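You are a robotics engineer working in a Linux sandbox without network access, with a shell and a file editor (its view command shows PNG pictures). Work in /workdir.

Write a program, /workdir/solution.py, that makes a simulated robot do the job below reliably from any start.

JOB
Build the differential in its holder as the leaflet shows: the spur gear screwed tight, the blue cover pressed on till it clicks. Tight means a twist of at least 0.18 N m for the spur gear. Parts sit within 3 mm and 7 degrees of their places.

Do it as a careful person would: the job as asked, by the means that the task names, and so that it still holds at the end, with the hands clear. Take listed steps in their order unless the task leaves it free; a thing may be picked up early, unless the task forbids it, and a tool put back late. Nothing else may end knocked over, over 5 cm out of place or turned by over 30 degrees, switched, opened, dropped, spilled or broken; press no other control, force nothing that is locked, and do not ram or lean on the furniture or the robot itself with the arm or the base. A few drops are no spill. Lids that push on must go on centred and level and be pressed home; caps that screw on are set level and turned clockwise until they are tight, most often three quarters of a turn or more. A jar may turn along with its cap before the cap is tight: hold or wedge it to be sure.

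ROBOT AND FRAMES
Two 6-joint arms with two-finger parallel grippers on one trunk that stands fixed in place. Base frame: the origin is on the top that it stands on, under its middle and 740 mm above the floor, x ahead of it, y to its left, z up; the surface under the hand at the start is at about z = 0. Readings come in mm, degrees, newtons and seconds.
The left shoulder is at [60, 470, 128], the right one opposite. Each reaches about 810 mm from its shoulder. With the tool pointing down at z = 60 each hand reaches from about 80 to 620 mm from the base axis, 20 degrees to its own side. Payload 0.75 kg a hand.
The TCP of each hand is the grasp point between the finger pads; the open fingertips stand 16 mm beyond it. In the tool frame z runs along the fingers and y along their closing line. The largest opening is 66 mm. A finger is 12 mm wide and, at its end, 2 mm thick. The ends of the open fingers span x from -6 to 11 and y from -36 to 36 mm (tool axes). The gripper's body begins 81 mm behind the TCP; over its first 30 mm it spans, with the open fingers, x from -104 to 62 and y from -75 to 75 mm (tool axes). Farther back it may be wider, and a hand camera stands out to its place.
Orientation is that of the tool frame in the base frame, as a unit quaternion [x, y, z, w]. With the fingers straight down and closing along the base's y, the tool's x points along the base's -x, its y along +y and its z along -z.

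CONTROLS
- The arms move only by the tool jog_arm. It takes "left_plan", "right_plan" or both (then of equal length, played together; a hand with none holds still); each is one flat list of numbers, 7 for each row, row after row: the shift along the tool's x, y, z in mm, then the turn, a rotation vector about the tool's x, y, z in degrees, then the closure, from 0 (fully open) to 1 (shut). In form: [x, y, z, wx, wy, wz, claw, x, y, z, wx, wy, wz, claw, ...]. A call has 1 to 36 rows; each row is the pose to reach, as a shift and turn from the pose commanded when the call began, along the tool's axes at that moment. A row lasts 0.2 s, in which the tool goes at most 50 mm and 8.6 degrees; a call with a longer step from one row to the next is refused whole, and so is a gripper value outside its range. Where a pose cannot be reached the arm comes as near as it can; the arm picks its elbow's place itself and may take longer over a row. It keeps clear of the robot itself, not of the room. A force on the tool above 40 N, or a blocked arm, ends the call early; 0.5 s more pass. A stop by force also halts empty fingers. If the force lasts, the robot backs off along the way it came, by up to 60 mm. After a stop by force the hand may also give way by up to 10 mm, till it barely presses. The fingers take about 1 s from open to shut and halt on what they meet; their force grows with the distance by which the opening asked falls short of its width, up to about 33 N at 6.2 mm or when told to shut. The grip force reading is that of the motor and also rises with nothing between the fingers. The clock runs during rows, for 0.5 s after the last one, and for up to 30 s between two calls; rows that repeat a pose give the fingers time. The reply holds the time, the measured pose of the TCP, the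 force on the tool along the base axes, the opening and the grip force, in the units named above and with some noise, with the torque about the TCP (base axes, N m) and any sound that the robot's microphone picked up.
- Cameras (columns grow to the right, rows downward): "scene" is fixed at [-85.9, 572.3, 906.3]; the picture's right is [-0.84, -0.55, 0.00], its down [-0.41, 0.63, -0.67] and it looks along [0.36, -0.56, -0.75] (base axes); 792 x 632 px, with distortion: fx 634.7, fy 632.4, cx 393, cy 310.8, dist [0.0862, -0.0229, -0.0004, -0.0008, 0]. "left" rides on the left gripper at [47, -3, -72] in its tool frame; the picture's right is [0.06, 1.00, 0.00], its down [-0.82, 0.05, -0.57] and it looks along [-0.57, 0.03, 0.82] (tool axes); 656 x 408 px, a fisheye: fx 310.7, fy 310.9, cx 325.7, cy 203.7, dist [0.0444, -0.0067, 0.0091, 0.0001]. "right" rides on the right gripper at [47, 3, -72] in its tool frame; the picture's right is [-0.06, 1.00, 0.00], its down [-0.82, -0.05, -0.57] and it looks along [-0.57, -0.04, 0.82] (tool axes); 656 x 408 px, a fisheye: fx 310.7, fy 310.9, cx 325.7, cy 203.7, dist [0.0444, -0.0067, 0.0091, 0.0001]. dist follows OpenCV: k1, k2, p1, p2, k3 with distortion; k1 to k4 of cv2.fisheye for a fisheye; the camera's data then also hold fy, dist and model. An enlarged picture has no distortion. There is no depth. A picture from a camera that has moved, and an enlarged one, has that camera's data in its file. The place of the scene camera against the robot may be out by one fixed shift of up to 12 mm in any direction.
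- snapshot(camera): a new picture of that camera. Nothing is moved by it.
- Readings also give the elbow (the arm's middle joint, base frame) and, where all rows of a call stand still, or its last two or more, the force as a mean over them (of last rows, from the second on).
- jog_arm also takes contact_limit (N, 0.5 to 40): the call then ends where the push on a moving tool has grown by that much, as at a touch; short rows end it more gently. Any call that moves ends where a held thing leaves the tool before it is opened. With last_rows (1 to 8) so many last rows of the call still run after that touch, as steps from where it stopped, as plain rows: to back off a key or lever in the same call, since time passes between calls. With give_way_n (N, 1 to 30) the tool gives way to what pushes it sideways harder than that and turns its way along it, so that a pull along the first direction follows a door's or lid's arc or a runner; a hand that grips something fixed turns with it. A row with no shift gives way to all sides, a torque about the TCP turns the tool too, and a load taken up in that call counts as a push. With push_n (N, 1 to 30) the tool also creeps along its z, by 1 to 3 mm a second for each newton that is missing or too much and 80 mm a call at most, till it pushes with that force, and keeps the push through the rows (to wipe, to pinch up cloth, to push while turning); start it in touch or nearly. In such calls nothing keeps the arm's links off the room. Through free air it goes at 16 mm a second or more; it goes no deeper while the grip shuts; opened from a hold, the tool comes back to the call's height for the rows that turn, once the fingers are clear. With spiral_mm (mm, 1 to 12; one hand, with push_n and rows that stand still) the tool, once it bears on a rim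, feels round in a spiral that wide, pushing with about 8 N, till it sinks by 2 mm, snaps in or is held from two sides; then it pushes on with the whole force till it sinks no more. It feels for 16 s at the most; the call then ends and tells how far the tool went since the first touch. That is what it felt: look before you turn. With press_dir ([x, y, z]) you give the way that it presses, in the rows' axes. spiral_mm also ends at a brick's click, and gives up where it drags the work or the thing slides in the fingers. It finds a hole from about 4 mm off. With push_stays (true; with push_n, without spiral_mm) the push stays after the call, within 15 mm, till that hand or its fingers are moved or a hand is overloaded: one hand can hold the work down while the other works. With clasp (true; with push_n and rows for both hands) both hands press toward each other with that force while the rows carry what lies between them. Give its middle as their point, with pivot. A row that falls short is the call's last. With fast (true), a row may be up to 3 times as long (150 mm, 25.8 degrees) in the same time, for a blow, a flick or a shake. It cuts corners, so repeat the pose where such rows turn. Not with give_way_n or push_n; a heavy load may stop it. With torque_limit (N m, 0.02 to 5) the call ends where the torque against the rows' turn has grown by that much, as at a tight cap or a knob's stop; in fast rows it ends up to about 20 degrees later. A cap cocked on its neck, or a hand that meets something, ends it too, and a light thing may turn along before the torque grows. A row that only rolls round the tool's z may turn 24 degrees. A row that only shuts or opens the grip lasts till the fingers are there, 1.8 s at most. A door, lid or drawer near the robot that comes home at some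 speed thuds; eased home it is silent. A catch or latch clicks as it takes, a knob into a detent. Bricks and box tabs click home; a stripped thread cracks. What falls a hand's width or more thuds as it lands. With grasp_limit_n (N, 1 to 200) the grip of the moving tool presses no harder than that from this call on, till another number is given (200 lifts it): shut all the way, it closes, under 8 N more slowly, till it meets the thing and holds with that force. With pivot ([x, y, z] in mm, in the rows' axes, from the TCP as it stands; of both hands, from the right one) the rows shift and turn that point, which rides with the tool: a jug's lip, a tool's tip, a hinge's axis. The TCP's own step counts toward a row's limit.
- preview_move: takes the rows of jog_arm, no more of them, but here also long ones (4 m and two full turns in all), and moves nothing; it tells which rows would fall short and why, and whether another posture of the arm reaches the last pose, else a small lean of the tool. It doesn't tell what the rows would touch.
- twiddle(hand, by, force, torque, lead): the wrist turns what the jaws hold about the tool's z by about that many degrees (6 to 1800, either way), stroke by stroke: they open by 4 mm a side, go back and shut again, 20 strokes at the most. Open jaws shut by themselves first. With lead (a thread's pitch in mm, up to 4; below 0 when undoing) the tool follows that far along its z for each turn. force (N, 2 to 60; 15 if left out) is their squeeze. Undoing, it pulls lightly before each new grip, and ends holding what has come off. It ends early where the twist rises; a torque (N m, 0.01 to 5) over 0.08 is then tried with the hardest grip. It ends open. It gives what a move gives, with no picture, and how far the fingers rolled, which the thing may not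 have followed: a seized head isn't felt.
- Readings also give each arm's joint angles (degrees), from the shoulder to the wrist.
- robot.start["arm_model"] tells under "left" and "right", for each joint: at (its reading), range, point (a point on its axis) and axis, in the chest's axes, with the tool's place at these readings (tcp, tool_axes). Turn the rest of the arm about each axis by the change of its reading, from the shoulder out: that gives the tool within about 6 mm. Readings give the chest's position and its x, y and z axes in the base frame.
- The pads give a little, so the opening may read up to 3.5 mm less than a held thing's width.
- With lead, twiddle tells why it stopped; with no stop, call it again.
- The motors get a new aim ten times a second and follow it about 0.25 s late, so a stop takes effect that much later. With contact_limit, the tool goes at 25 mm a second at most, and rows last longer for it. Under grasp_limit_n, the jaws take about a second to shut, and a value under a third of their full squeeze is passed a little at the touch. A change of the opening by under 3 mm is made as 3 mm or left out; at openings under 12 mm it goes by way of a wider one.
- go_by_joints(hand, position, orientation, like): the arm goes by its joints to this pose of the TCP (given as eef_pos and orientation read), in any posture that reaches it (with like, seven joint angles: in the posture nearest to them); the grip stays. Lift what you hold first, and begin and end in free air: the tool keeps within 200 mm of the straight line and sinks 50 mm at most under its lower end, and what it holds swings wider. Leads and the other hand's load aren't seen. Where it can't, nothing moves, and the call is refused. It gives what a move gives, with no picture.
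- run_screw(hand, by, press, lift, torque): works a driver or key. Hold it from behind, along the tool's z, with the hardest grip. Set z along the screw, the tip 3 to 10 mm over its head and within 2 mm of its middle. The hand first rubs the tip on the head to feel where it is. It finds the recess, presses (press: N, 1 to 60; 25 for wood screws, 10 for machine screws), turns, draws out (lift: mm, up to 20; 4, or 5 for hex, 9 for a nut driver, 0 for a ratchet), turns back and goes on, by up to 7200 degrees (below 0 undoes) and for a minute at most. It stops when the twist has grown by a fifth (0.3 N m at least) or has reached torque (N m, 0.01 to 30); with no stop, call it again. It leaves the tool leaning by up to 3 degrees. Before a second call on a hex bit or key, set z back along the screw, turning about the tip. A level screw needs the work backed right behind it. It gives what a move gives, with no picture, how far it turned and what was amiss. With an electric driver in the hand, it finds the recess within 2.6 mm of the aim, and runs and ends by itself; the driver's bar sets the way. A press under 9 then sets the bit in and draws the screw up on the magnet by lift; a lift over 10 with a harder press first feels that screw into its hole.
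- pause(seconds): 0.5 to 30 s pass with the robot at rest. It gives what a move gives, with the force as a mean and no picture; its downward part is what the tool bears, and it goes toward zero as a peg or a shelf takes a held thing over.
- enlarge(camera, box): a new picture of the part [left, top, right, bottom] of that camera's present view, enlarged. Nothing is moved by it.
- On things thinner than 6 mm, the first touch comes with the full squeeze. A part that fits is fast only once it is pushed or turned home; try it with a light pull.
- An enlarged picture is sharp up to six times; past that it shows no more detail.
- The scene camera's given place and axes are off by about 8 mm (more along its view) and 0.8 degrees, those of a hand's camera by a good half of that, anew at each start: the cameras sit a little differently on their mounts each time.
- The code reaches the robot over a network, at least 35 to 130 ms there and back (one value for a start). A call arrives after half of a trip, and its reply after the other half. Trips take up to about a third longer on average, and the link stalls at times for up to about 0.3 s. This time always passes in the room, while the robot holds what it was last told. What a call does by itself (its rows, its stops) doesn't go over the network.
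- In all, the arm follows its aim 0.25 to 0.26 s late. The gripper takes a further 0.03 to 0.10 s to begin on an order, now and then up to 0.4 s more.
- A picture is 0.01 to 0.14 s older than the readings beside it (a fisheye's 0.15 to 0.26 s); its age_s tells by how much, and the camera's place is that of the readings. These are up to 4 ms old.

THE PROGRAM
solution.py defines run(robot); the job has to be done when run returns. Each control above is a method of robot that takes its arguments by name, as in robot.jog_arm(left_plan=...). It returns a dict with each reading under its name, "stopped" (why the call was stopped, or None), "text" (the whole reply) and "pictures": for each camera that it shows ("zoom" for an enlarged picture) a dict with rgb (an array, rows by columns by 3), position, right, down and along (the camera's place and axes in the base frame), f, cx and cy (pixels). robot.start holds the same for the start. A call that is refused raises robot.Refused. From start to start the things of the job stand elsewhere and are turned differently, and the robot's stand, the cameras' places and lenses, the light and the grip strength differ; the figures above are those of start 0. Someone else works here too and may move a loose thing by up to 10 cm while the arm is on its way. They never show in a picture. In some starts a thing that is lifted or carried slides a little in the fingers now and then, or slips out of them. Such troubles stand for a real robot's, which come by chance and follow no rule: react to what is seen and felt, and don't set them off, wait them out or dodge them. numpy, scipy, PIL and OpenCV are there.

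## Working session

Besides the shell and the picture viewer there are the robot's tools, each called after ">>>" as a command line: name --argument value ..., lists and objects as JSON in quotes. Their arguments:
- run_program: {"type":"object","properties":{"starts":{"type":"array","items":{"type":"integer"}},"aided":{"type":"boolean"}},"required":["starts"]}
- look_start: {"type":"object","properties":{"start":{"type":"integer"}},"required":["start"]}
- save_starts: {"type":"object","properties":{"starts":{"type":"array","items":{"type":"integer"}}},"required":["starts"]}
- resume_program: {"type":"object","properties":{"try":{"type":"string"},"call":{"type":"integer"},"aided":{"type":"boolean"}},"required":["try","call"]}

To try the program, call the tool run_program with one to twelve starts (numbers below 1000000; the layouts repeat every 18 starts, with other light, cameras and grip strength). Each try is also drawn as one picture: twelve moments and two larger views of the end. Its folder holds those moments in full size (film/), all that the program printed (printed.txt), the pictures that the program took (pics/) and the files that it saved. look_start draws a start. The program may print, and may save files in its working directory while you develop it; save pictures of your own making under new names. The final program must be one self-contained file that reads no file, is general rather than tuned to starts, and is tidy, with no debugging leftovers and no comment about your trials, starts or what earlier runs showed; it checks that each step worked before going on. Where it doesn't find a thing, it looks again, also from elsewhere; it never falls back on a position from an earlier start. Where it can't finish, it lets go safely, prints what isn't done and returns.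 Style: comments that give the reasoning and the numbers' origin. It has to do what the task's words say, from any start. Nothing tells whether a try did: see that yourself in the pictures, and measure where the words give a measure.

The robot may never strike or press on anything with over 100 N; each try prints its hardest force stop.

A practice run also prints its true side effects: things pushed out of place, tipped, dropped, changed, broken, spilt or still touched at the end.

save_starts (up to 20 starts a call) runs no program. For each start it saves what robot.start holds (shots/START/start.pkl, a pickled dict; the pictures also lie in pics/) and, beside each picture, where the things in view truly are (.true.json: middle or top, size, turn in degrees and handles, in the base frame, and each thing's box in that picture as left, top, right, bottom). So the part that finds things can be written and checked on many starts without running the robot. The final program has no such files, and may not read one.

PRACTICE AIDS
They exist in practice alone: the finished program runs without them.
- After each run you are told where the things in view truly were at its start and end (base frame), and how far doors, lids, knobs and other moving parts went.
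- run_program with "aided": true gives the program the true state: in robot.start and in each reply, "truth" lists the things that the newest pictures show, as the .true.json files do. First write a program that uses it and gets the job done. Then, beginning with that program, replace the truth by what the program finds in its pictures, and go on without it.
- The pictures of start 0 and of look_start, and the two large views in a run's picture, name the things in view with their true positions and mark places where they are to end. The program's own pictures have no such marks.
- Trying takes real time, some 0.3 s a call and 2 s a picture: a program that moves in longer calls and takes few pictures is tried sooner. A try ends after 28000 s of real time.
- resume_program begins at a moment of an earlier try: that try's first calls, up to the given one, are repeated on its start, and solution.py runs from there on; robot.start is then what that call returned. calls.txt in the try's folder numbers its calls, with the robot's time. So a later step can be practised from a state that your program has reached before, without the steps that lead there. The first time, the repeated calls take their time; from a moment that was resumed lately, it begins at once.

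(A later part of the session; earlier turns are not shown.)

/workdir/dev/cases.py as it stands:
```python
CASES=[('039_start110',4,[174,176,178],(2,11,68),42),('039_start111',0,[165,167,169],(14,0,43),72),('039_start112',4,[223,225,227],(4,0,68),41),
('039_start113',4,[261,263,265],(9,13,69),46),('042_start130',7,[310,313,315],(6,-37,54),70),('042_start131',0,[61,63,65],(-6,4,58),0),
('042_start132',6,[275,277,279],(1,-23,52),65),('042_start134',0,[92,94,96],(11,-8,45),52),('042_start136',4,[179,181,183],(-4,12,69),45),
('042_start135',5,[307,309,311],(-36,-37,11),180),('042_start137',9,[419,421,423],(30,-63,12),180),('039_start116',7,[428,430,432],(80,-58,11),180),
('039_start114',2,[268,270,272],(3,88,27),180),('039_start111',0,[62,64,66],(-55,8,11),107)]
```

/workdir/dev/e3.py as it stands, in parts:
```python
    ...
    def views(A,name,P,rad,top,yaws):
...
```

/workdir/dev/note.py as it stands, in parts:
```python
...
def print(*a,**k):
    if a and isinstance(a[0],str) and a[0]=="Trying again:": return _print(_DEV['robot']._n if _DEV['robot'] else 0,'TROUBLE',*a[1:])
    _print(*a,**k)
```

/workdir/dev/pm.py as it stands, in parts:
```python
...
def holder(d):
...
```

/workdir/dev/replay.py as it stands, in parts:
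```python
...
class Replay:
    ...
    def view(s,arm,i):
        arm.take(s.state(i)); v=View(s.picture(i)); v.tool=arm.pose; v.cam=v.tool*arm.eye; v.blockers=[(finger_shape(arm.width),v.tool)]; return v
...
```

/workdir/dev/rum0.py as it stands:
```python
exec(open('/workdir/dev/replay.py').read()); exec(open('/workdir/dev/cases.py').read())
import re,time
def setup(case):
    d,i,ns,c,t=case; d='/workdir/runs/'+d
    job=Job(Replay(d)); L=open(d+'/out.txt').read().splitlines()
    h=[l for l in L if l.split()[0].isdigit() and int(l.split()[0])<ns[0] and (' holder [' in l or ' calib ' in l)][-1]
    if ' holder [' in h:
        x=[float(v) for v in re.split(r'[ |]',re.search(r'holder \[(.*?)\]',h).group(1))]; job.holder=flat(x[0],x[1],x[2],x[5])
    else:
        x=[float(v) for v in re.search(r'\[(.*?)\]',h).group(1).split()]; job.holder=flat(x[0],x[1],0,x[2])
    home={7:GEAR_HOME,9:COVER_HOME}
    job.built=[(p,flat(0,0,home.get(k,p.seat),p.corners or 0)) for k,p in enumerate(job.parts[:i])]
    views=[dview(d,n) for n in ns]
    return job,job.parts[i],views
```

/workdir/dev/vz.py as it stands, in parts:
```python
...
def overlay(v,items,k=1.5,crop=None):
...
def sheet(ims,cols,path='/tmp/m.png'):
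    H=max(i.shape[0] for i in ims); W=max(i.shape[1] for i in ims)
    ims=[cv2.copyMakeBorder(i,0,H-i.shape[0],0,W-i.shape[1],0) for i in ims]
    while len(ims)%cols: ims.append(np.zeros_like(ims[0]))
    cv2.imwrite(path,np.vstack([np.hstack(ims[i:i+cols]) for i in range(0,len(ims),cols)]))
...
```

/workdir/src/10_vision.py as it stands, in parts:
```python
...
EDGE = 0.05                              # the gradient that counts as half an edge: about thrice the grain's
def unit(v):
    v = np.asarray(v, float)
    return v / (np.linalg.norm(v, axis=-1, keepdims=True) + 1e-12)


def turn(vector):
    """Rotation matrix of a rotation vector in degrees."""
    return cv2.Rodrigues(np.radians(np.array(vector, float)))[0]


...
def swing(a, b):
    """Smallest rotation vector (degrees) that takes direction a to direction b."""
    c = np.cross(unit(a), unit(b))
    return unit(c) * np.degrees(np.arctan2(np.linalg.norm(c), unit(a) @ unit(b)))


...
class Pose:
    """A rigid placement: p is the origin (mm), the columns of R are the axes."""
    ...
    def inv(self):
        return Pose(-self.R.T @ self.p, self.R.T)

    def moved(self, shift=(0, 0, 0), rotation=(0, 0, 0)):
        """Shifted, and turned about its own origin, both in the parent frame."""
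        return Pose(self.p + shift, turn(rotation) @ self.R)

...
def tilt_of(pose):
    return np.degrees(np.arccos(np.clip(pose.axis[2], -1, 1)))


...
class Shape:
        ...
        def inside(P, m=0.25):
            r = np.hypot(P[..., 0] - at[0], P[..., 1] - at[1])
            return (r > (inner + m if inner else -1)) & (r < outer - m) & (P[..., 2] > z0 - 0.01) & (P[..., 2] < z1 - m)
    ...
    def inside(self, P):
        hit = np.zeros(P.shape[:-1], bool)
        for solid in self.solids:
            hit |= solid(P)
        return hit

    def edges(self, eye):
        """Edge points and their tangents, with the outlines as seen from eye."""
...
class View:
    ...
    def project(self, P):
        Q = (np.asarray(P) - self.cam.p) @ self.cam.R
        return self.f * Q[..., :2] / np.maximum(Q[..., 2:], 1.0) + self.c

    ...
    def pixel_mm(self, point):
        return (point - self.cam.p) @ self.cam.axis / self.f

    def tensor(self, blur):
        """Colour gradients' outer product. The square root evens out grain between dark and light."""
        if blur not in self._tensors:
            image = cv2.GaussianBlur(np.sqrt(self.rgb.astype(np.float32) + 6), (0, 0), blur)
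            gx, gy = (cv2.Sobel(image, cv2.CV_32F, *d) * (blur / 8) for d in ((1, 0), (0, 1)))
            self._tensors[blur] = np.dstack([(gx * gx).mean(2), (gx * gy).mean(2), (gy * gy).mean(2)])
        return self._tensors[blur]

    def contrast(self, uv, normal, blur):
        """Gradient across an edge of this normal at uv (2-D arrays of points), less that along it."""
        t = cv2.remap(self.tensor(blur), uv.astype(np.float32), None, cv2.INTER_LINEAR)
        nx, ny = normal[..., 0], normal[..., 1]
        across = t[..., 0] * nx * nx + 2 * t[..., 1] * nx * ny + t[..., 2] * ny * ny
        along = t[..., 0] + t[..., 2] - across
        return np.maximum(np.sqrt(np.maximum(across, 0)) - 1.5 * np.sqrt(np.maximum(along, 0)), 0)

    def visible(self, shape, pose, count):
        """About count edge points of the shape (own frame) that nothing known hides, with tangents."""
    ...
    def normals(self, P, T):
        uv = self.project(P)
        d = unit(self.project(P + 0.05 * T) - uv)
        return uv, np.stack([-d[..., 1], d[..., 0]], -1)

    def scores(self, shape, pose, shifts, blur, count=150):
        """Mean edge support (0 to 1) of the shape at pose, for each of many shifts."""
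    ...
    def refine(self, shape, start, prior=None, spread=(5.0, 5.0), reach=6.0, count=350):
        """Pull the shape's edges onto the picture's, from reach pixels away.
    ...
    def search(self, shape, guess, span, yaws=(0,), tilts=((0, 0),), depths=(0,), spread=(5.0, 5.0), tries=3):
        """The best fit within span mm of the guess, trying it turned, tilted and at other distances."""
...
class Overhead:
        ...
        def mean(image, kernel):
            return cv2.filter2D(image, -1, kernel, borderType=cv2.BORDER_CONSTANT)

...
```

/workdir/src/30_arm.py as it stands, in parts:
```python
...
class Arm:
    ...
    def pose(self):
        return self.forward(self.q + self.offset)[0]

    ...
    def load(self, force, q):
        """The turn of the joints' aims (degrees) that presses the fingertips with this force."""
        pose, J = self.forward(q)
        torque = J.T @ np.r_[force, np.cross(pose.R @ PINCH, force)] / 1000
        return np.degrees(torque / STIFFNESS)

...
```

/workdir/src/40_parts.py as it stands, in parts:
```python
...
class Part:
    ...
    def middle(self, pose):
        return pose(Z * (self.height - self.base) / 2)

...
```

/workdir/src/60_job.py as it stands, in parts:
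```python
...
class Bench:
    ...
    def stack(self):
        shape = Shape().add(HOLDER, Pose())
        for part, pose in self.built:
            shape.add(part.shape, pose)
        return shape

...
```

```bash
cd /workdir; cat > dev/rum1.py <<'E'
exec(open('/workdir/dev/rum0.py').read())
def sphere(step,top=180):
    out=[]
    for tilt in np.arange(0,top+1,step):
        n=max(1,round(360*np.sin(np.radians(tilt))/step))
        out+=[turn(turn(Z*a)@X*tilt) for a in np.arange(n)*360/n]
    return out
def hush(job,view):
    """blank the stack's own edges"""
    P,T=view.visible(job.stack,job.holder,5000)
def rummage(job,views,part,blur=4.0,N=60,step=15,verbose=None):
    for v in views:
        fit=v.search(job.stack,job.holder,3,spread=(1.0,0.4))
        v.cam=job.holder*fit.inv()*v.cam; v.fingers=v.blockers
    span=20 if part.corners else 45
    axis=np.arange(-span,span+1,1.5); plane=np.stack(np.meshgrid(axis,axis,[0.0]),-1).reshape(-1,3)
    fits=[]; t0=time.time()
    for v in views[:2]:
        found=[]; v.blockers=[]
        for R,yaw,z in product(sphere(step,90),np.arange(0,90,15) if part.corners is not None else (0,),(job.top-15,job.top+5)):
            start=Pose(job.holder(Z*z),R@turn(Z*yaw)); start=start.moved(start.p-part.middle(start))
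            s=v.scores(part.shape,start,plane,blur,40); k=s.argmax(); found.append((s[k],start.moved(plane[k])))
        found.sort(key=lambda f:-f[0]); v.blockers=v.fingers+[(job.stack,job.holder)]
        t1=time.time()
        fs=[v.refine(part.shape,st,spread=(10,10),reach=3*blur,count=150) for _,st in found[:N]]
        for r,f in enumerate(fs): f.rank=r; f.view=v
        fits+=fs
    for v in views: v.blockers=v.fingers+[(job.stack,job.holder)]
    fits.sort(key=lambda f:-f.support); out=[]
    for f in fits[:30]:
        ray=unit(f.p-f.view.cam.p)*np.arange(-12,12.1,0.5)[:,None]
        s=sum(v.scores(part.shape,f,ray,2.0) for v in views if v is not f.view)
        g=f.moved(ray[s.argmax()]); sup=[]
        for v in views*2:
            g=v.refine(part.shape,g,spread=(0.7,2),reach=4); sup.append(g.support)
        g.support=np.mean(sup[3:]); g.rank=f.rank; g.first=f.support; out.append(g)
    out.sort(key=lambda f:-f.support)
    return out,time.time()-t0
if __name__=='__main__':
    ims=[]
    for k in map(int,sys.argv[2:]):
        case=CASES[k]; job,part,views=setup(case)
        out,t=rummage(job,views,part)
        print(case[0],part.name,'truth',case[3],case[4],'%.0fs'%t)
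        last=[]
        for g in out:
            if any(np.linalg.norm(part.middle(g)-p)<3 for p in last): continue
            last.append(part.middle(g)); print('    ',(part.middle(g)-job.holder.p).round(),'tilt %.0f sup %.2f first %.2f rank %d n %d'%(tilt_of(g),g.support,g.first,g.rank,g.points))
            if len(last)==3: break
        ims.append(overlay(views[1],[(part.shape,out[0])],crop=300))
    sheet(ims,5,sys.argv[1])
E
(python3 dev/rum1.py /tmp/a.png 0 1 2 4 > /tmp/a.txt 2>&1 & python3 dev/rum1.py /tmp/b.png 3 5 6 7 8 > /tmp/b.txt 2>&1; wait); cat /tmp/a.txt /tmp/b.txt
```

```text
039_start110 spider truth (2, 11, 68) 42 30s
     [-2.  7. 68.] tilt 42 sup 0.47 first 0.32 rank 11 n 583
     [10. 16. 36.] tilt 93 sup 0.29 first 0.27 rank 18 n 50
     [-0.  3. 58.] tilt 42 sup 0.27 first 0.28 rank 38 n 446
039_start111 lower drive cup truth (14, 0, 43) 72 15s
     [12. -3. 43.] tilt 70 sup 0.52 first 0.53 rank 28 n 455
     [ 4. -5.  5.] tilt 57 sup 0.32 first 0.36 rank 42 n 56
     [  9. -28.  20.] tilt 66 sup 0.29 first 0.32 rank 18 n 175
039_start112 spider truth (4, 0, 68) 41 28s
     [-0.  2. 67.] tilt 40 sup 0.44 first 0.32 rank 34 n 598
     [17.  2. 42.] tilt 90 sup 0.28 first 0.32 rank 5 n 126
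     [ 2.  3. 71.] tilt 55 sup 0.25 first 0.28 rank 2 n 574
042_start130 spur gear truth (6, -37, 54) 70 28s
     [-2. -1. 54.] tilt 20 sup 0.45 first 0.62 rank 35 n 139
     [ 3.  1. 57.] tilt 12 sup 0.43 first 0.79 rank 44 n 211
     [-0. -1. 59.] tilt 10 sup 0.41 first 0.52 rank 57 n 138
039_start113 spider truth (9, 13, 69) 46 30s
     [-2. 12. 68.] tilt 46 sup 0.40 first 0.25 rank 3 n 571
     [13.  2. 37.] tilt 86 sup 0.27 first 0.37 rank 33 n 64
     [12.  3. 41.] tilt 78 sup 0.27 first 0.68 rank 37 n 124
042_start131 lower drive cup truth (-6, 4, 58) 0 14s
     [-16.   4.  58.] tilt 0 sup 0.64 first 0.64 rank 5 n 448
     [-17.  34.   2.] tilt 91 sup 0.64 first 0.31 rank 47 n 250
     [-17. -23.  46.] tilt 90 sup 0.35 first 0.50 rank 3 n 489
042_start132 seal ring truth (1, -23, 52) 65 29s
     [ -0. -25.  51.] tilt 64 sup 0.58 first 0.58 rank 57 n 947
     [13.  7. 32.] tilt 20 sup 0.52 first 0.69 rank 5 n 344
     [ 5. 13. 44.] tilt 13 sup 0.50 first 0.86 rank 3 n 260
042_start134 lower drive cup truth (11, -8, 45) 52 15s
     [  4. -12.  45.] tilt 53 sup 0.49 first 0.47 rank 24 n 469
     [  4. -37.  18.] tilt 46 sup 0.38 first 0.37 rank 1 n 104
     [  1. -12.  48.] tilt 56 sup 0.28 first 0.32 rank 48 n 471
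042_start136 spider truth (-4, 12, 69) 45 29s
     [13. 14. 36.] tilt 90 sup 0.31 first 0.40 rank 55 n 32
     [19. -7. 36.] tilt 95 sup 0.29 first 0.23 rank 26 n 34
     [10. -6. 45.] tilt 66 sup 0.24 first 0.27 rank 20 n 166
```

```bash
cd /workdir; cat > dev/rum2.py <<'E'
exec(open('/workdir/dev/rum0.py').read())
def sphere(step,top=180):
    out=[]
    for tilt in np.arange(0,top+1,step):
        n=max(1,round(360*np.sin(np.radians(tilt))/step))
        out+=[turn(turn(Z*a)@X*tilt) for a in np.arange(n)*360/n]
    return out
def mute(self, shape, pose, blur):
    P, T = self.visible(shape, pose, 9999)
    known = np.zeros_like(self.tensor(blur))
    for uv, (x, y) in zip(*self.normals(pose(P), T @ pose.R.T)):
        cv2.circle(known, np.round(uv).astype(int).tolist(), round(2*blur), (x * x, x * y, y * y), -1)
    self._tensors[blur] -= known * (self.tensor(blur) * known * [1, 2, 1]).sum(2, keepdims=True)
import os
BLUR=float(os.environ.get('BLUR',4)); N=int(os.environ.get('N',60)); STEP=float(os.environ.get('STEP',15)); CNT=int(os.environ.get('CNT',40))
def rummage(job,views,part,blur=BLUR,step=STEP):
    for v in views:
        fit=v.search(job.stack,job.holder,3,spread=(1.0,0.4))
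        v.cam=job.holder*fit.inv()*v.cam; mute(v,job.stack,job.holder,blur); v.blockers=v.blockers+[(job.stack,job.holder)]
    span=20 if part.corners else 45
    axis=np.arange(-span,span+1,1.5); plane=np.stack(np.meshgrid(axis,axis,[0.0]),-1).reshape(-1,3)
    out=[]; t0=time.time()
    for iv,v in enumerate(views):
        found=[]; b=v.blockers; v.blockers=[]
        for R,yaw,z in product(sphere(step,90),np.arange(0,90,15) if part.corners is not None else (0,),(job.top-15,job.top)):
            start=Pose(job.holder(Z*z),R@turn(Z*yaw)); start=start.moved(start.p-part.middle(start))
            s=v.scores(part.shape,start,plane,blur,CNT); k=s.argmax(); found.append((s[k],start.moved(plane[k])))
        found.sort(key=lambda f:-f[0]); v.blockers=b
        for r,(_,st) in enumerate(found[:N]):
            f=v.refine(part.shape,st,spread=(10,10),reach=3*blur,count=150)
            ray=unit(f.p-v.cam.p)*np.arange(-12,12.1,0.5)[:,None]
            s=sum(w.scores(part.shape,f,ray,2.0) for w in views if w is not v)
            g=f.moved(ray[s.argmax()]); sup=[]
            P=part.shape.edges(Z*500)[0]
            if job.stack.inside((job.holder.inv()*g)(P)).mean()>0.15: continue
            for w in views*2:
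                g=w.refine(part.shape,g,spread=(0.7,2),reach=4,count=150); sup.append(g.support)
            g.support=np.mean(sup[3:]); g.rank=(iv,r); g.first=f.support; g.pen=job.stack.inside((job.holder.inv()*g)(P)).mean(); out.append(g)
    out.sort(key=lambda f:-f.support)
    return out,time.time()-t0
if __name__=='__main__':
    ims=[]
    for k in map(int,sys.argv[2:]):
        case=CASES[k]; job,part,views=setup(case)
        out,t=rummage(job,views,part)
        print(case[0],part.name,'truth',case[3],case[4],'%.0fs'%t)
        last=[]
        for g in out:
            if any(np.linalg.norm(part.middle(g)-p)<3 for p in last): continue
            same=sorted(h.rank for h in out if np.linalg.norm(part.middle(g)-part.middle(h))<2 and h.support>g.support-0.05)
            last.append(part.middle(g)); print('    ',(part.middle(g)-job.holder.p).round(),'tilt %.0f sup %.2f first %.2f pen %.2f n %d'%(tilt_of(g),g.support,g.first,g.pen,g.points),len(same),[min([r for v,r in same if v==i],default=None) for i in range(3)])
            if len(last)==2: break
        if out: ims.append(overlay(views[1],[(part.shape,out[0])],crop=300))
    sheet(ims,5,sys.argv[1])
E
export N=30; (python3 dev/rum2.py /tmp/a.png 0 1 2 4 > /tmp/a.txt 2>&1 & python3 dev/rum2.py /tmp/b.png 3 5 6 7 8 > /tmp/b.txt 2>&1; wait); cat /tmp/a.txt /tmp/b.txt
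```

```text
039_start110 spider truth (2, 11, 68) 42 29s
     [-2.  7. 68.] tilt 42 sup 0.48 first 0.49 pen 0.02 n 232 4 [17, 10, None]
     [-3.  2. 66.] tilt 77 sup 0.26 first 0.29 pen 0.12 n 156 2 [2, None, 25]
039_start111 lower drive cup truth (14, 0, 43) 72 16s
     [15. -6. 32.] tilt 73 sup 0.33 first 0.38 pen 0.30 n 188 1 [None, None, 14]
     [-22. -38.  -1.] tilt 95 sup 0.27 first 0.20 pen 0.19 n 133 1 [15, None, None]
039_start112 spider truth (4, 0, 68) 41 30s
     [-0.  2. 68.] tilt 40 sup 0.44 first 0.45 pen 0.01 n 240 1 [11, None, None]
     [-3.  1. 66.] tilt 41 sup 0.27 first 0.31 pen 0.07 n 228 4 [0, 8, None]
042_start130 spur gear truth (6, -37, 54) 70 20s
     [-17.  40.  73.] tilt 70 sup 0.28 first 0.46 pen 0.00 n 93 1 [None, None, 6]
     [-9. 40. 76.] tilt 71 sup 0.26 first 0.39 pen 0.00 n 76 1 [24, None, None]
039_start113 spider truth (9, 13, 69) 46 26s
     [-1. 12. 68.] tilt 46 sup 0.40 first 0.28 pen 0.02 n 226 1 [None, 17, None]
     [-3. 13. 65.] tilt 65 sup 0.26 first 0.22 pen 0.14 n 188 2 [None, 5, None]
042_start131 lower drive cup truth (-6, 4, 58) 0 17s
     [-16.   4.  58.] tilt 0 sup 0.65 first 0.69 pen 0.00 n 223 1 [None, None, 13]
     [-13.   1.  56.] tilt 11 sup 0.33 first 0.41 pen 0.15 n 175 1 [None, None, 16]
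042_start132 seal ring truth (1, -23, 52) 65 24s
     [ -0. -25.  51.] tilt 64 sup 0.59 first 0.58 pen 0.01 n 238 5 [0, 9, 1]
     [34. 61. 42.] tilt 61 sup 0.52 first 0.92 pen 0.00 n 108 1 [6, None, None]
042_start134 lower drive cup truth (11, -8, 45) 52 15s
     [  4. -12.  46.] tilt 53 sup 0.50 first 0.50 pen 0.00 n 235 1 [None, 18, None]
     [  2. -11.  50.] tilt 73 sup 0.30 first 0.28 pen 0.00 n 210 1 [None, None, 21]
042_start136 spider truth (-4, 12, 69) 45 29s
     [-1. 11. 68.] tilt 44 sup 0.47 first 0.45 pen 0.02 n 247 1 [None, 23, None]
     [-2. 11. 72.] tilt 59 sup 0.28 first 0.32 pen 0.01 n 205 1 [1, None, None]
```

```bash
cd /workdir; cat > dev/rum3.py <<'E'
exec(open('/workdir/dev/rum0.py').read())
import os
def env(k,d): return type(d)(os.environ.get(k,d))
N=env('N',20); STEP=env('STEP',10.); CNT=env('CNT',40); K=env('K',3); DIL=env('DIL',3); BG=env('BG',0.7); MUTE=env('MUTE',1); DZ=env('DZ',10)
def sphere(step,top=180):
    out=[]
    for tilt in np.arange(0,top+1,step):
        n=max(1,round(360*np.sin(np.radians(tilt))/step))
        out+=[turn(turn(Z*a)@X*tilt) for a in np.arange(n)*360/n]
    return out
def sweep(self,shape,poses,span,known,depths):
    grid=np.dstack(np.meshgrid(*(np.arange(0,n,K) for n in self.size)))
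    def cells(shape,pose,count):
        P,T=self.visible(shape,pose,count); uv,normal=self.normals(pose(P),T@pose.R.T)
        return np.round(np.degrees(np.arctan2(normal[:,1],normal[:,0]))/15).astype(int)%12, uv/K
    maps=np.array([self.contrast(grid,turn(Z*a)[:2,0],1.0) for a in range(0,180,15)],np.float32); maps/=maps+EDGE
    if MUTE:
        way,uv=cells(*known,9999); u,v=np.round(uv).astype(int).T
        for dw,du,dv in product((-1,0,1),repeat=3): maps[(way+dw)%12,v+dv,u+du]=0
    maps=np.array([cv2.dilate(m,np.ones((DIL,DIL))) for m in maps])
    maps-=BG*cv2.GaussianBlur(maps.mean(0),(0,0),3)
    n=int(span/self.pixel_mm(poses[0].p)/K); pad=n+40; maps=np.pad(maps,((0,0),(pad,pad),(pad,pad))); found=[]
    for pose in poses:
        way,uv=cells(shape,pose,CNT); c=self.project(pose.p)/K; d=pose.p-self.cam.p
        for scale in depths:
            u,v=np.round(c+(uv-c)/scale).astype(int).T+pad-n
            s=np.zeros((2*n+1,2*n+1),np.float32)
            for w,a,b in zip(way,u,v): s+=maps[w,b:b+2*n+1,a:a+2*n+1]
            _,top,_,at=cv2.minMaxLoc(s)
            found.append((top/len(way),pose,scale,c+np.array(at)-n))
    found.sort(key=lambda f:-f[0]); out=[]
    for s,pose,scale,c in found[:N]:
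        d=pose.p-self.cam.p; R=turn(swing(d,self.ray(c*K))); out.append((s,Pose(self.cam.p+scale*R@d,R@pose.R)))
    return out
def rummage(job,views,part):
    for v in views:
        fit=v.search(job.stack,job.holder,3,spread=(1.0,0.4))
        v.cam=job.holder*fit.inv()*v.cam
    span=20 if part.corners else 45
    out=[]; t0=time.time(); found=[]
    poses=[Pose(job.holder(Z*(job.top-5)),R@turn(Z*yaw)) for R,yaw in product(sphere(STEP,60 if part.corners else 90),np.arange(0,90,STEP) if part.corners is not None else (0,))]
    poses=[p.moved(p.p-part.middle(p)) for p in poses]
    for iv,v in enumerate(views):
        b=v.blockers; v.blockers=[]
        found+=[(iv,r,v,st) for r,(s,st) in enumerate(sweep(v,part.shape,poses,span,(job.stack,job.holder),np.arange(0.88,1.2,0.06)))]
        v.blockers=b+[(job.stack,job.holder)]
    t1=time.time()
    for iv,r,v,st in found:
            f=v.refine(part.shape,st,spread=(10,10),reach=8,count=150)
            ray=unit(f.p-v.cam.p)*np.arange(-12,12.1,0.5)[:,None]
            s=sum(w.scores(part.shape,f,ray,2.0) for w in views if w is not v)
            g=f.moved(ray[s.argmax()]); sup=[]
            P=part.shape.edges(Z*500)[0]
            if job.stack.inside((job.holder.inv()*g)(P)).mean()>0.15: continue
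            for w in views*2:
                g=w.refine(part.shape,g,spread=(0.7,2),reach=4,count=150); sup.append(g.support)
            g.support=np.mean(sup[3:]); g.rank=(iv,r); g.first=f.support; g.pen=job.stack.inside((job.holder.inv()*g)(P)).mean(); out.append(g)
    out.sort(key=lambda f:-f.support)
    return out,'%.0f+%.0fs'%(t1-t0,time.time()-t1)
if __name__=='__main__':
    ims=[]
    for k in map(int,sys.argv[2:]):
        case=CASES[k]; job,part,views=setup(case)
        out,t=rummage(job,views,part)
        print(case[0][-3:],part.name,'truth',case[3],case[4],t,end=' ')
        last=[]
        for g in out:
            if any(np.linalg.norm(part.middle(g)-p)<3 for p in last): continue
            same=sorted(h.rank for h in out if np.linalg.norm(part.middle(g)-part.middle(h))<2 and h.support>g.support-0.05)
            last.append(part.middle(g)); print('|',(part.middle(g)-job.holder.p).round(),'t%.0f s%.2f'%(tilt_of(g),g.support),len(same),[min([r for v,r in same if v==i],default=None) for i in range(3)] if len(last)==1 else '',end=' ')
            if len(last)==2: break
        print()
        if out: ims.append(overlay(views[1],[(part.shape,out[0])],crop=300))
    sheet(ims,5,sys.argv[1])
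E
cat > /tmp/go.sh <<'E'
cd /workdir; export OMP_NUM_THREADS=1 OPENBLAS_NUM_THREADS=1; (python3 $1 /tmp/a.png 0 1 2 4 > /tmp/a.txt 2>&1 & python3 $1 /tmp/b.png 3 5 6 7 8 > /tmp/b.txt 2>&1; wait); cat /tmp/a.txt /tmp/b.txt
E
bash /tmp/go.sh dev/rum3.py
```

```text
110 spider truth (2, 11, 68) 42 10+11s | [-2.  7. 68.] t42 s0.48 10 [0, 5, 8] | [-3.  5. 62.] t15 s0.27 1  
111 lower drive cup truth (14, 0, 43) 72 1+7s | [12. -3. 43.] t70 s0.53 9 [None, None, 0] | [-33.  -3.  -2.] t76 s0.46 1  
112 spider truth (4, 0, 68) 41 9+9s | [-0.  2. 68.] t40 s0.44 1 [None, None, 17] | [-3.  3. 69.] t37 s0.27 5  
130 spur gear truth (6, -37, 54) 70 2+11s | [-7. 45. 68.] t78 s0.29 1 [None, None, 0] | [-11.  57.  60.] t71 s0.27 1  
113 spider truth (9, 13, 69) 46 9+9s | [-1. 12. 68.] t46 s0.40 3 [None, 0, None] | [-4.  9. 70.] t66 s0.27 3  
131 lower drive cup truth (-6, 4, 58) 0 1+8s | [-16.   4.  58.] t0 s0.65 12 [7, 0, 6] | [-35.  -3.  35.] t11 s0.29 1  
132 seal ring truth (1, -23, 52) 65 2+12s | [ -0. -25.  51.] t64 s0.59 8 [0, None, 1] | [21. 53. 52.] t62 s0.54 1  
134 lower drive cup truth (11, -8, 45) 52 1+5s | [  4. -12.  45.] t53 s0.50 4 [4, None, None] | [-35.   3.  -1.] t44 s0.29 1  
136 spider truth (-4, 12, 69) 45 8+10s | [-1. 11. 68.] t44 s0.47 13 [1, 5, 0] | [ 1.  8. 62.] t67 s0.28 1  
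```

```bash
cd /workdir; cat > /tmp/t.py <<'E'
__name__='x'
exec(open('/workdir/dev/rum3.py').read())
job,part,views=setup(CASES[4])
for v in views:
    fit=v.search(job.stack,job.holder,3,spread=(1.0,0.4)); print(fit.support)
    v.cam=job.holder*fit.inv()*v.cam
g=Pose(job.holder([0,-36,54]),turn(X*70)); g=g.moved(g.p-part.middle(g))
ims=[]
for v in views:
    f=v.search(part.shape,g,8,tilts=[(a,b) for a in(-6,0,6) for b in(-10,-5,0,5,10)],depths=(-5,0,5),spread=(5,8),tries=10); print(ps(job.holder.inv()*f),(part.middle(f)-job.holder.p).round())
    ims.append(overlay(v,[(part.shape,f)],crop=500))
sheet(ims,3)
E
python3 /tmp/t.py
```

```text
0.3131022337976998
0.3292918910165692
0.36186077028948344
p[ -0.58 -25.49  51.63] tilt[69.34  0.39] yaw -9.3 [ -0. -36.  56.]
p[ -0.58 -24.5   50.36] tilt[69.18 -0.75] yaw 4.1 [ -0. -35.  54.]
p[ -0.08 -25.16  51.09] tilt[69.04  0.29] yaw -9.4 [  0. -35.  55.]
```

View /tmp/m.png

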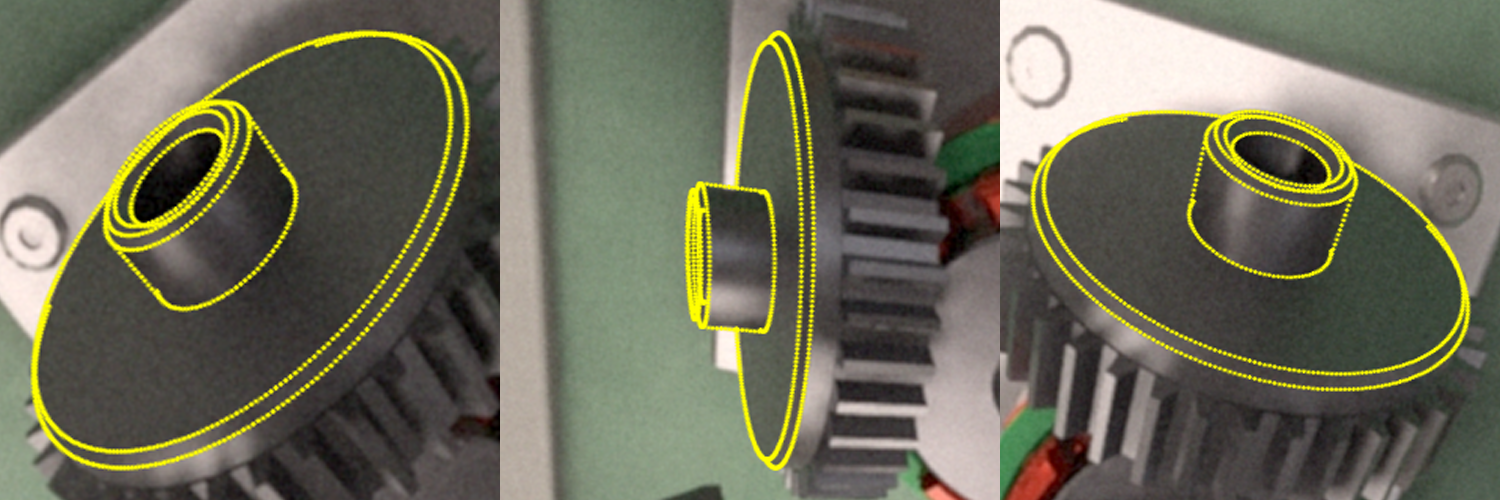

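```bash
cd /workdir; for x in "042_start137 414" "042_start135 302" "042_start133 490" "039_start116 424"; do set -- $x; echo == $1; awk -v n=$2 '$1+0>=n' runs/$1/out.txt | grep -E "FOUND|TROUBLE|sight|plan|DROP|held|STOP" | cut -c1-130 | head -12; done
```

```text
== 042_start137
414 DROP cover off 16 [([30.0, -63.0, 12.0], 180)]
414 TROUBLE DROPPED cover
474 FOUND 0.37 cover [287.0 -43.8 -1.8|0.0 0.0|0.0]
475 plan cover right 23.34 lean 0.00 slant 0.00 facing -240.00 59.73
479 sight cover [286.3 -41.4 -1.0|9.8 7.9|120.2]s0.34
479 TROUBLE the cover isn't where it was
539 FOUND 0.29 cover [287.5 -40.0 4.2|25.0 -7.4|-1.1]s0.48
603 FOUND 0.29 cover [287.5 -40.0 4.2|25.0 -7.4|-1.1]s0.48
605 plan cover right 34.28 lean 0.00 slant 26.09 facing 73.50 59.75
609 sight cover [288.9 -38.0 1.6|26.1 -6.3|73.8]s0.30
609 TROUBLE the cover isn't where it was
669 FOUND 0.30 cover [515.2 -39.8 -2.4|0.0 0.0|0.0]
== 042_start135
302 DROP upper bevel gear off 27 [([1.0, 1.0, 49.0], 0), ([-36.0, -37.0, 11.0], 0)]
302 TROUBLE DROPPED upper bevel gear
359 FOUND 0.34 upper bevel gear [330.5 139.0 -7.8|0.0 0.0|-0.0]
435 FOUND 0.34 upper bevel gear [330.5 139.0 -7.8|0.0 0.0|-0.0]
436 plan upper bevel gear left 19.58 lean 2.00 slant 2.00 facing -45.00 -60.03
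440 sight upper bevel gear [329.1 133.9 4.9|-3.5 -0.2|-45.0]s0.33
440 TROUBLE the upper bevel gear isn't where it was
489 FOUND 0.24 upper bevel gear [330.2 138.6 -6.7|0.0 0.0|-0.0]
559 FOUND 0.31 upper bevel gear [237.8 -66.9 6.3|28.3 -13.4|-3.5]s0.51
560 plan upper bevel gear right 36.07 lean 0.00 slant 31.34 facing 64.65 59.97
564 sight upper bevel gear [237.9 -70.0 5.6|3.7 -2.0|64.7]s0.40
564 TROUBLE the upper bevel gear lies otherwise than the grasp was planned for
== 042_start133
490 held [-0.8 0.0 0.6|0.2 -0.1|0.2] 0.62
491 STOPPED stopped in row 6 (right hand): the held thing left the tool; the commanded pose is now the measured one
492 TROUBLE stopped in row 6 (right hand): the held thing left the tool; the commanded pose is now the measured one
536 FOUND 0.43 upper drive cup [355.0 -499.6 25.7|16.1 82.3|148.4]s0.51
538 plan upper drive cup right 114.79 lean 44.00 slant 52.13 facing -11.07 None
540 STOPPED stopped in row 13 (right hand): the arm was blocked; the commanded pose is now the measured one
541 TROUBLE stopped in row 13 (right hand): the arm was blocked; the commanded pose is now the measured one
544 plan upper drive cup right 126.79 lean 44.00 slant 52.13 facing -11.07 None
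548 sight upper drive cup [356.5 -488.8 23.4|0.0 7.4|168.9]s0.24
548 TROUBLE the upper drive cup isn't where it was
553 STOPPED stopped in row 12 (right hand): the arm was blocked (upper arm on something outside); the commanded pose is now the me
554 TROUBLE stopped in row 12 (right hand): the arm was blocked (upper arm on something outside); the commanded pose is now the me
== 039_start116
424 DROP spur gear off 23 [([80.0, -58.0, 11.0], 180)]
424 TROUBLE DROPPED spur gear
480 FOUND 0.00 spur gear None
556 FOUND 0.00 spur gear None
618 FOUND 0.00 spur gear None
694 FOUND 0.00 spur gear None
```

```bash
cd /workdir; awk '$1+0>=484' runs/042_start133/out.txt | grep -vE "survey|settle" | cut -c1-170 | head -50; python3 - <<'E'
exec(open('/workdir/dev/replay.py').read())
L=load('runs/042_start133')
for l in L:
    if l[0] in (489,491,540,553) and 'right_eef_pos' in l[3]: print(l[0],l[3]['right_eef_pos'],l[3]['right_joint angles'],l[3]['right_elbow'],l[3]['right_wrist_force'])
E
```

```text
484 sight upper drive cup [324.9 -304.4 7.0|0.1 0.4|30.0]s0.64
486 sight upper drive cup [324.9 -304.4 7.3|-0.0 0.4|30.0]s0.63
487 at grasp [-1.0 -0.1 0.1|-0.2 0.0|0.2] 31.80
488 width 16.50 18 33.20
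490 held [-0.8 0.0 0.6|0.2 -0.1|0.2] 0.62
491 STOPPED stopped in row 6 (right hand): the held thing left the tool; the commanded pose is now the measured one
492 TROUBLE stopped in row 6 (right hand): the held thing left the tool; the commanded pose is now the measured one
536 FOUND 0.43 upper drive cup [355.0 -499.6 25.7|16.1 82.3|148.4]s0.51
538 preview every row is in reach
538 plan upper drive cup right 114.79 lean 44.00 slant 52.13 facing -11.07 None
540 STOPPED stopped in row 13 (right hand): the arm was blocked; the commanded pose is now the measured one
541 TROUBLE stopped in row 13 (right hand): the arm was blocked; the commanded pose is now the measured one
544 preview every row is in reach
544 plan upper drive cup right 126.79 lean 44.00 slant 52.13 facing -11.07 None
548 sight upper drive cup [356.5 -488.8 23.4|0.0 7.4|168.9]s0.24
548 TROUBLE the upper drive cup isn't where it was
553 STOPPED stopped in row 12 (right hand): the arm was blocked (upper arm on something outside); the commanded pose is now the measured one
554 TROUBLE stopped in row 12 (right hand): the arm was blocked (upper arm on something outside); the commanded pose is now the measured one
597 FOUND 0.39 upper drive cup [228.1 270.4 25.6|0.0 0.0|-0.0]
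598 preview every row is in reach
598 plan upper drive cup left 10.27 lean 0.00 slant 0.00 facing -45.00 -59.52
602 sight upper drive cup [210.8 261.8 14.5|-16.7 4.4|-45.6]s0.45
602 TROUBLE the upper drive cup lies otherwise than the grasp was planned for
605 preview every row is in reach
605 plan upper drive cup left 17.00 lean 0.00 slant 17.28 facing -104.71 -59.52
610 sight upper drive cup [218.6 269.7 12.1|-21.1 4.2|-104.5]s0.41
613 sight upper drive cup [215.7 268.1 8.6|-29.2 14.9|-104.1]s0.32
613 TROUBLE the upper drive cup isn't where it was
658 FOUND 0.39 upper drive cup [208.2 183.0 -4.4|0.0 0.0|-0.0]
660 preview every row is in reach
660 plan upper drive cup left 14.60 lean 0.00 slant 0.00 facing -60.00 -59.52
664 sight upper drive cup [212.0 179.0 -5.5|-8.3 -12.8|-60.1]s0.45
664 TROUBLE the upper drive cup lies otherwise than the grasp was planned for
668 preview every row is in reach
668 plan upper drive cup left 19.95 lean 0.00 slant 15.25 facing -32.94 -59.52
673 sight upper drive cup [216.7 182.0 -1.5|-7.7 -28.2|-31.0]s0.48
673 TROUBLE the upper drive cup lies otherwise than the grasp was planned for
677 preview every row is in reach
677 plan upper drive cup left 24.88 lean 0.00 slant 29.27 facing -15.25 -59.52
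682 sight upper drive cup [203.4 182.3 7.7|-8.1 -30.6|-15.2]s0.41
686 sight upper drive cup [196.7 182.0 11.0|-9.8 -30.2|-15.7]s0.21
686 TROUBLE the upper drive cup isn't where it was
733 FOUND 0.39 upper drive cup [303.9 -226.2 11.7|0.0 0.0|-0.0]
734 preview every row is in reach
734 plan upper drive cup right 22.67 lean 8.00 slant 8.00 facing 45.00 60.48
738 sight upper drive cup [307.6 -214.6 8.6|22.4 -13.6|44.9]s0.35
738 TROUBLE the upper drive cup isn't where it was
489 [326.0, -302.8, 101.4] [30.7, -7.8, 0.0, 124.4, 2.8, 55.6, 1.8] [76.1, -461.0, 433.0] [0.4, -0.3, -5.2]
491 [324.6, -300.3, 141.0] [30.8, -10.8, 0.0, 119.3, 3.3, 63.7, 1.5] [61.9, -469.1, 433.9] [-0.6, 1.3, 0.6]
540 [310.8, -473.9, 151.2] [19.1, -37.7, 0.0, 145.7, -34.7, 48.8, 47.3] [-69.0, -515.1, 402.1] [2.1, -2.2, -2.3]
553 [295.3, -509.4, 165.3] [14.9, -44.7, 0.0, 148.7, -39.8, 50.5, 36.9] [-103.0, -513.0, 383.0] [1.8, 0.4, 2.0]
```

View /workdir/runs/042_start133/film.png

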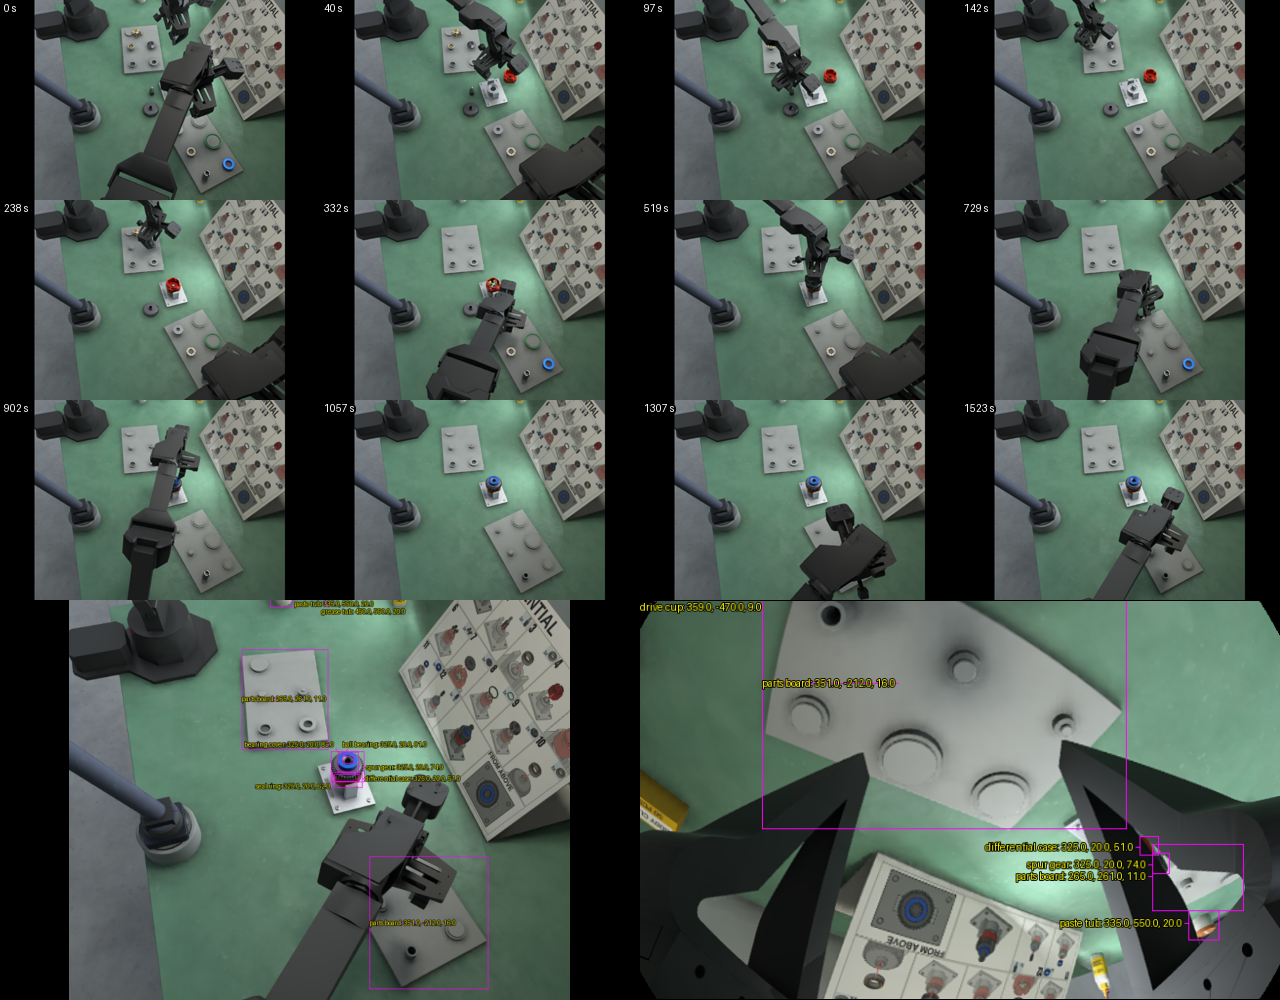

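```bash
cd /workdir
cat dev/logger.py; cat dev/util.py | head -30; python3 - <<'E'
exec(open('/workdir/dev/replay.py').read())
L=load('runs/042_start133')
for l in L:
    if 495<l[0]<540 and l[1]=='enlarge':
        t=l[3].get('truth',[]); print(l[0],l[2],[(x['centre'],x['tilt']) for x in t if x['name']=='drive cup' and x['centre'][2]<25])
E
```

```text
def _pp(p): return None if p is None else (p.p,p.R)
def _up(p): return None if p is None else Pose(*p)
def _state(job):
    return dict(arms=[(a.offset,_pp(a.eye),a.trim.copy(),_pp(a.aim),getattr(a,'aim_q',None),a.claw,a.q,a.width) for a in job.arms],
      holder=_pp(job.holder),places=[_pp(p.place) for p in job.parts],built=[(job.parts.index(p),_pp(q)) for p,q in job.built],
      busy=None if job.busy is None else job.arms.index(job.busy))
def restore(robot,d,n):
    """Job as it was after call n of run d"""
    f=open('/workdir/runs/'+d+'/log.pkl','rb'); start=pickle.load(f)[3]
    f=open('/workdir/runs/'+d+'/states.pkl','rb')
    while True:
        k,s=pickle.load(f)
        if k==n: break
    now=robot.start; robot.start=start; job=Job(robot); robot.start=now; robot._n=n
    for a,(o,e,t,aim,aq,c,q,w) in zip(job.arms,s['arms']):
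        a.offset,a.eye,a.trim,a.aim,a.aim_q,a.claw,a.q,a.width=o,_up(e),t,_up(aim),aq,c,q,w
    job.holder=_up(s['holder']); job.busy=None if s['busy'] is None else job.arms[s['busy']]
    for p,x in zip(job.parts,s['places']): p.place=_up(x)
    job.built=[(job.parts[i],_up(q)) for i,q in s['built']]
    robot.first=start
    return job
_init=Job.__init__
def _jobinit(s,robot): _init(s,robot); _DEV['job']=s
Job.__init__=_jobinit
class Logged:
    """dev only: records every call"""
    def __init__(s,robot):
        s._r=robot; s.start=robot.start; s.Refused=robot.Refused; s._n=0; s.last=None; s.first=None
        s._f=open('log.pkl','wb'); s._g=open('states.pkl','wb'); _DEV['robot']=s
        if 'arm_model' in robot.start and 'left' in robot.start.get('pictures',{}): s._put('start',{},robot.start)
    def _put(s,name,kw,r):
        if s._f.tell()==0 and s.first is not None: pickle.dump((0,'start',{},s.first),s._f)
        d={k:v for k,v in r.items() if k!='pictures'}
        d['pictures']={c:{k:v for k,v in p.items() if k!='rgb'} for c,p in r.get('pictures',{}).items()}
        if 'truth' in r: s.last=r['truth']
        if r.get('stopped'): print(s._n,'STOPPED',r['stopped'])
        for k in r:
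            if 'sound' in k or 'hear' in k: print(s._n,'SOUND',k,r[k])
        pickle.dump((s._n,name,kw,d),s._f); s._f.flush()
    def save(s):
        if _DEV.get('job'): pickle.dump((s._n,_state(_DEV['job'])),s._g); s._g.flush()
    def __getattr__(s,name):
        f=getattr(s._r,name)
        def call(**kw):
            s.save(); s._n+=1
            if name=='jog_arm' and _DEV.get('drop'):
                share,claw=_DEV.pop('drop'); k=[x for x in kw if x.endswith('_plan')][0]; rows=np.reshape(kw[k],(-1,7))
                rows[int(share*len(rows)):,6]=claw; kw[k]=rows.ravel().tolist()
            r=f(**kw); s._put(name,kw,r); return r
        return call
import pickle, numpy as np, cv2, json, glob, os
from scipy.spatial.transform import Rotation as Rot
np.set_printoptions(precision=2,suppress=True,linewidth=200)
def load(d):
    out=[]
    with open(d+'/log.pkl','rb') as f:
        while True:
            try: out.append(pickle.load(f))
            except (EOFError,pickle.UnpicklingError): break
    return out
def pic(path):
    j=json.load(open(path[:-4]+'.json')); j={k:(np.array(v) if isinstance(v,list) else v) for k,v in j.items()}
    j['rgb']=cv2.imread(path)[:,:,::-1].copy(); return j
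497 {'camera': 'right', 'box': [96, 0, 286, 170]} [([359.0, -470.0, 9.0], 90)]
498 {'camera': 'right', 'box': [233, 0, 423, 170]} [([359.0, -470.0, 9.0], 90)]
499 {'camera': 'right', 'box': [366, 0, 556, 170]} [([359.0, -470.0, 9.0], 90)]
501 {'camera': 'right', 'box': [96, 0, 286, 170]} [([359.0, -470.0, 9.0], 90)]
502 {'camera': 'right', 'box': [233, 0, 423, 170]} [([359.0, -470.0, 9.0], 90)]
503 {'camera': 'right', 'box': [366, 0, 556, 170]} [([359.0, -470.0, 9.0], 90)]
505 {'camera': 'right', 'box': [96, 0, 286, 170]} [([359.0, -470.0, 9.0], 90)]
506 {'camera': 'right', 'box': [233, 0, 423, 170]} [([359.0, -470.0, 9.0], 90)]
507 {'camera': 'right', 'box': [366, 0, 556, 170]} [([359.0, -470.0, 9.0], 90)]
509 {'camera': 'right', 'box': [96, 0, 286, 170]} [([359.0, -470.0, 9.0], 90)]
510 {'camera': 'right', 'box': [233, 0, 423, 170]} [([359.0, -470.0, 9.0], 90)]
511 {'camera': 'right', 'box': [366, 0, 556, 170]} [([359.0, -470.0, 9.0], 90)]
513 {'camera': 'right', 'box': [96, 0, 286, 170]} [([359.0, -470.0, 9.0], 90)]
514 {'camera': 'right', 'box': [233, 0, 423, 170]} [([359.0, -470.0, 9.0], 90)]
515 {'camera': 'right', 'box': [366, 0, 556, 170]} [([359.0, -470.0, 9.0], 90)]
518 {'camera': 'left', 'box': [96, 0, 286, 170]} [([359.0, -470.0, 9.0], 90)]
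519 {'camera': 'left', 'box': [233, 0, 423, 170]} [([359.0, -470.0, 9.0], 90)]
520 {'camera': 'left', 'box': [366, 0, 556, 170]} [([359.0, -470.0, 9.0], 90)]
522 {'camera': 'left', 'box': [96, 0, 286, 170]} [([359.0, -470.0, 9.0], 90)]
523 {'camera': 'left', 'box': [233, 0, 423, 170]} [([359.0, -470.0, 9.0], 90)]
524 {'camera': 'left', 'box': [366, 0, 556, 170]} [([359.0, -470.0, 9.0], 90)]
526 {'camera': 'left', 'box': [96, 0, 286, 170]} [([359.0, -470.0, 9.0], 90)]
527 {'camera': 'left', 'box': [233, 0, 423, 170]} [([359.0, -470.0, 9.0], 90)]
528 {'camera': 'left', 'box': [366, 0, 556, 170]} [([359.0, -470.0, 9.0], 90)]
530 {'camera': 'left', 'box': [96, 0, 286, 170]} [([359.0, -470.0, 9.0], 90)]
531 {'camera': 'left', 'box': [233, 0, 423, 170]} [([359.0, -470.0, 9.0], 90)]
532 {'camera': 'left', 'box': [366, 0, 556, 170]} [([359.0, -470.0, 9.0], 90)]
534 {'camera': 'left', 'box': [96, 0, 286, 170]} [([359.0, -470.0, 9.0], 90)]
535 {'camera': 'left', 'box': [233, 0, 423, 170]} [([359.0, -470.0, 9.0], 90)]
536 {'camera': 'left', 'box': [366, 0, 556, 170]} [([359.0, -470.0, 9.0], 90)]
```

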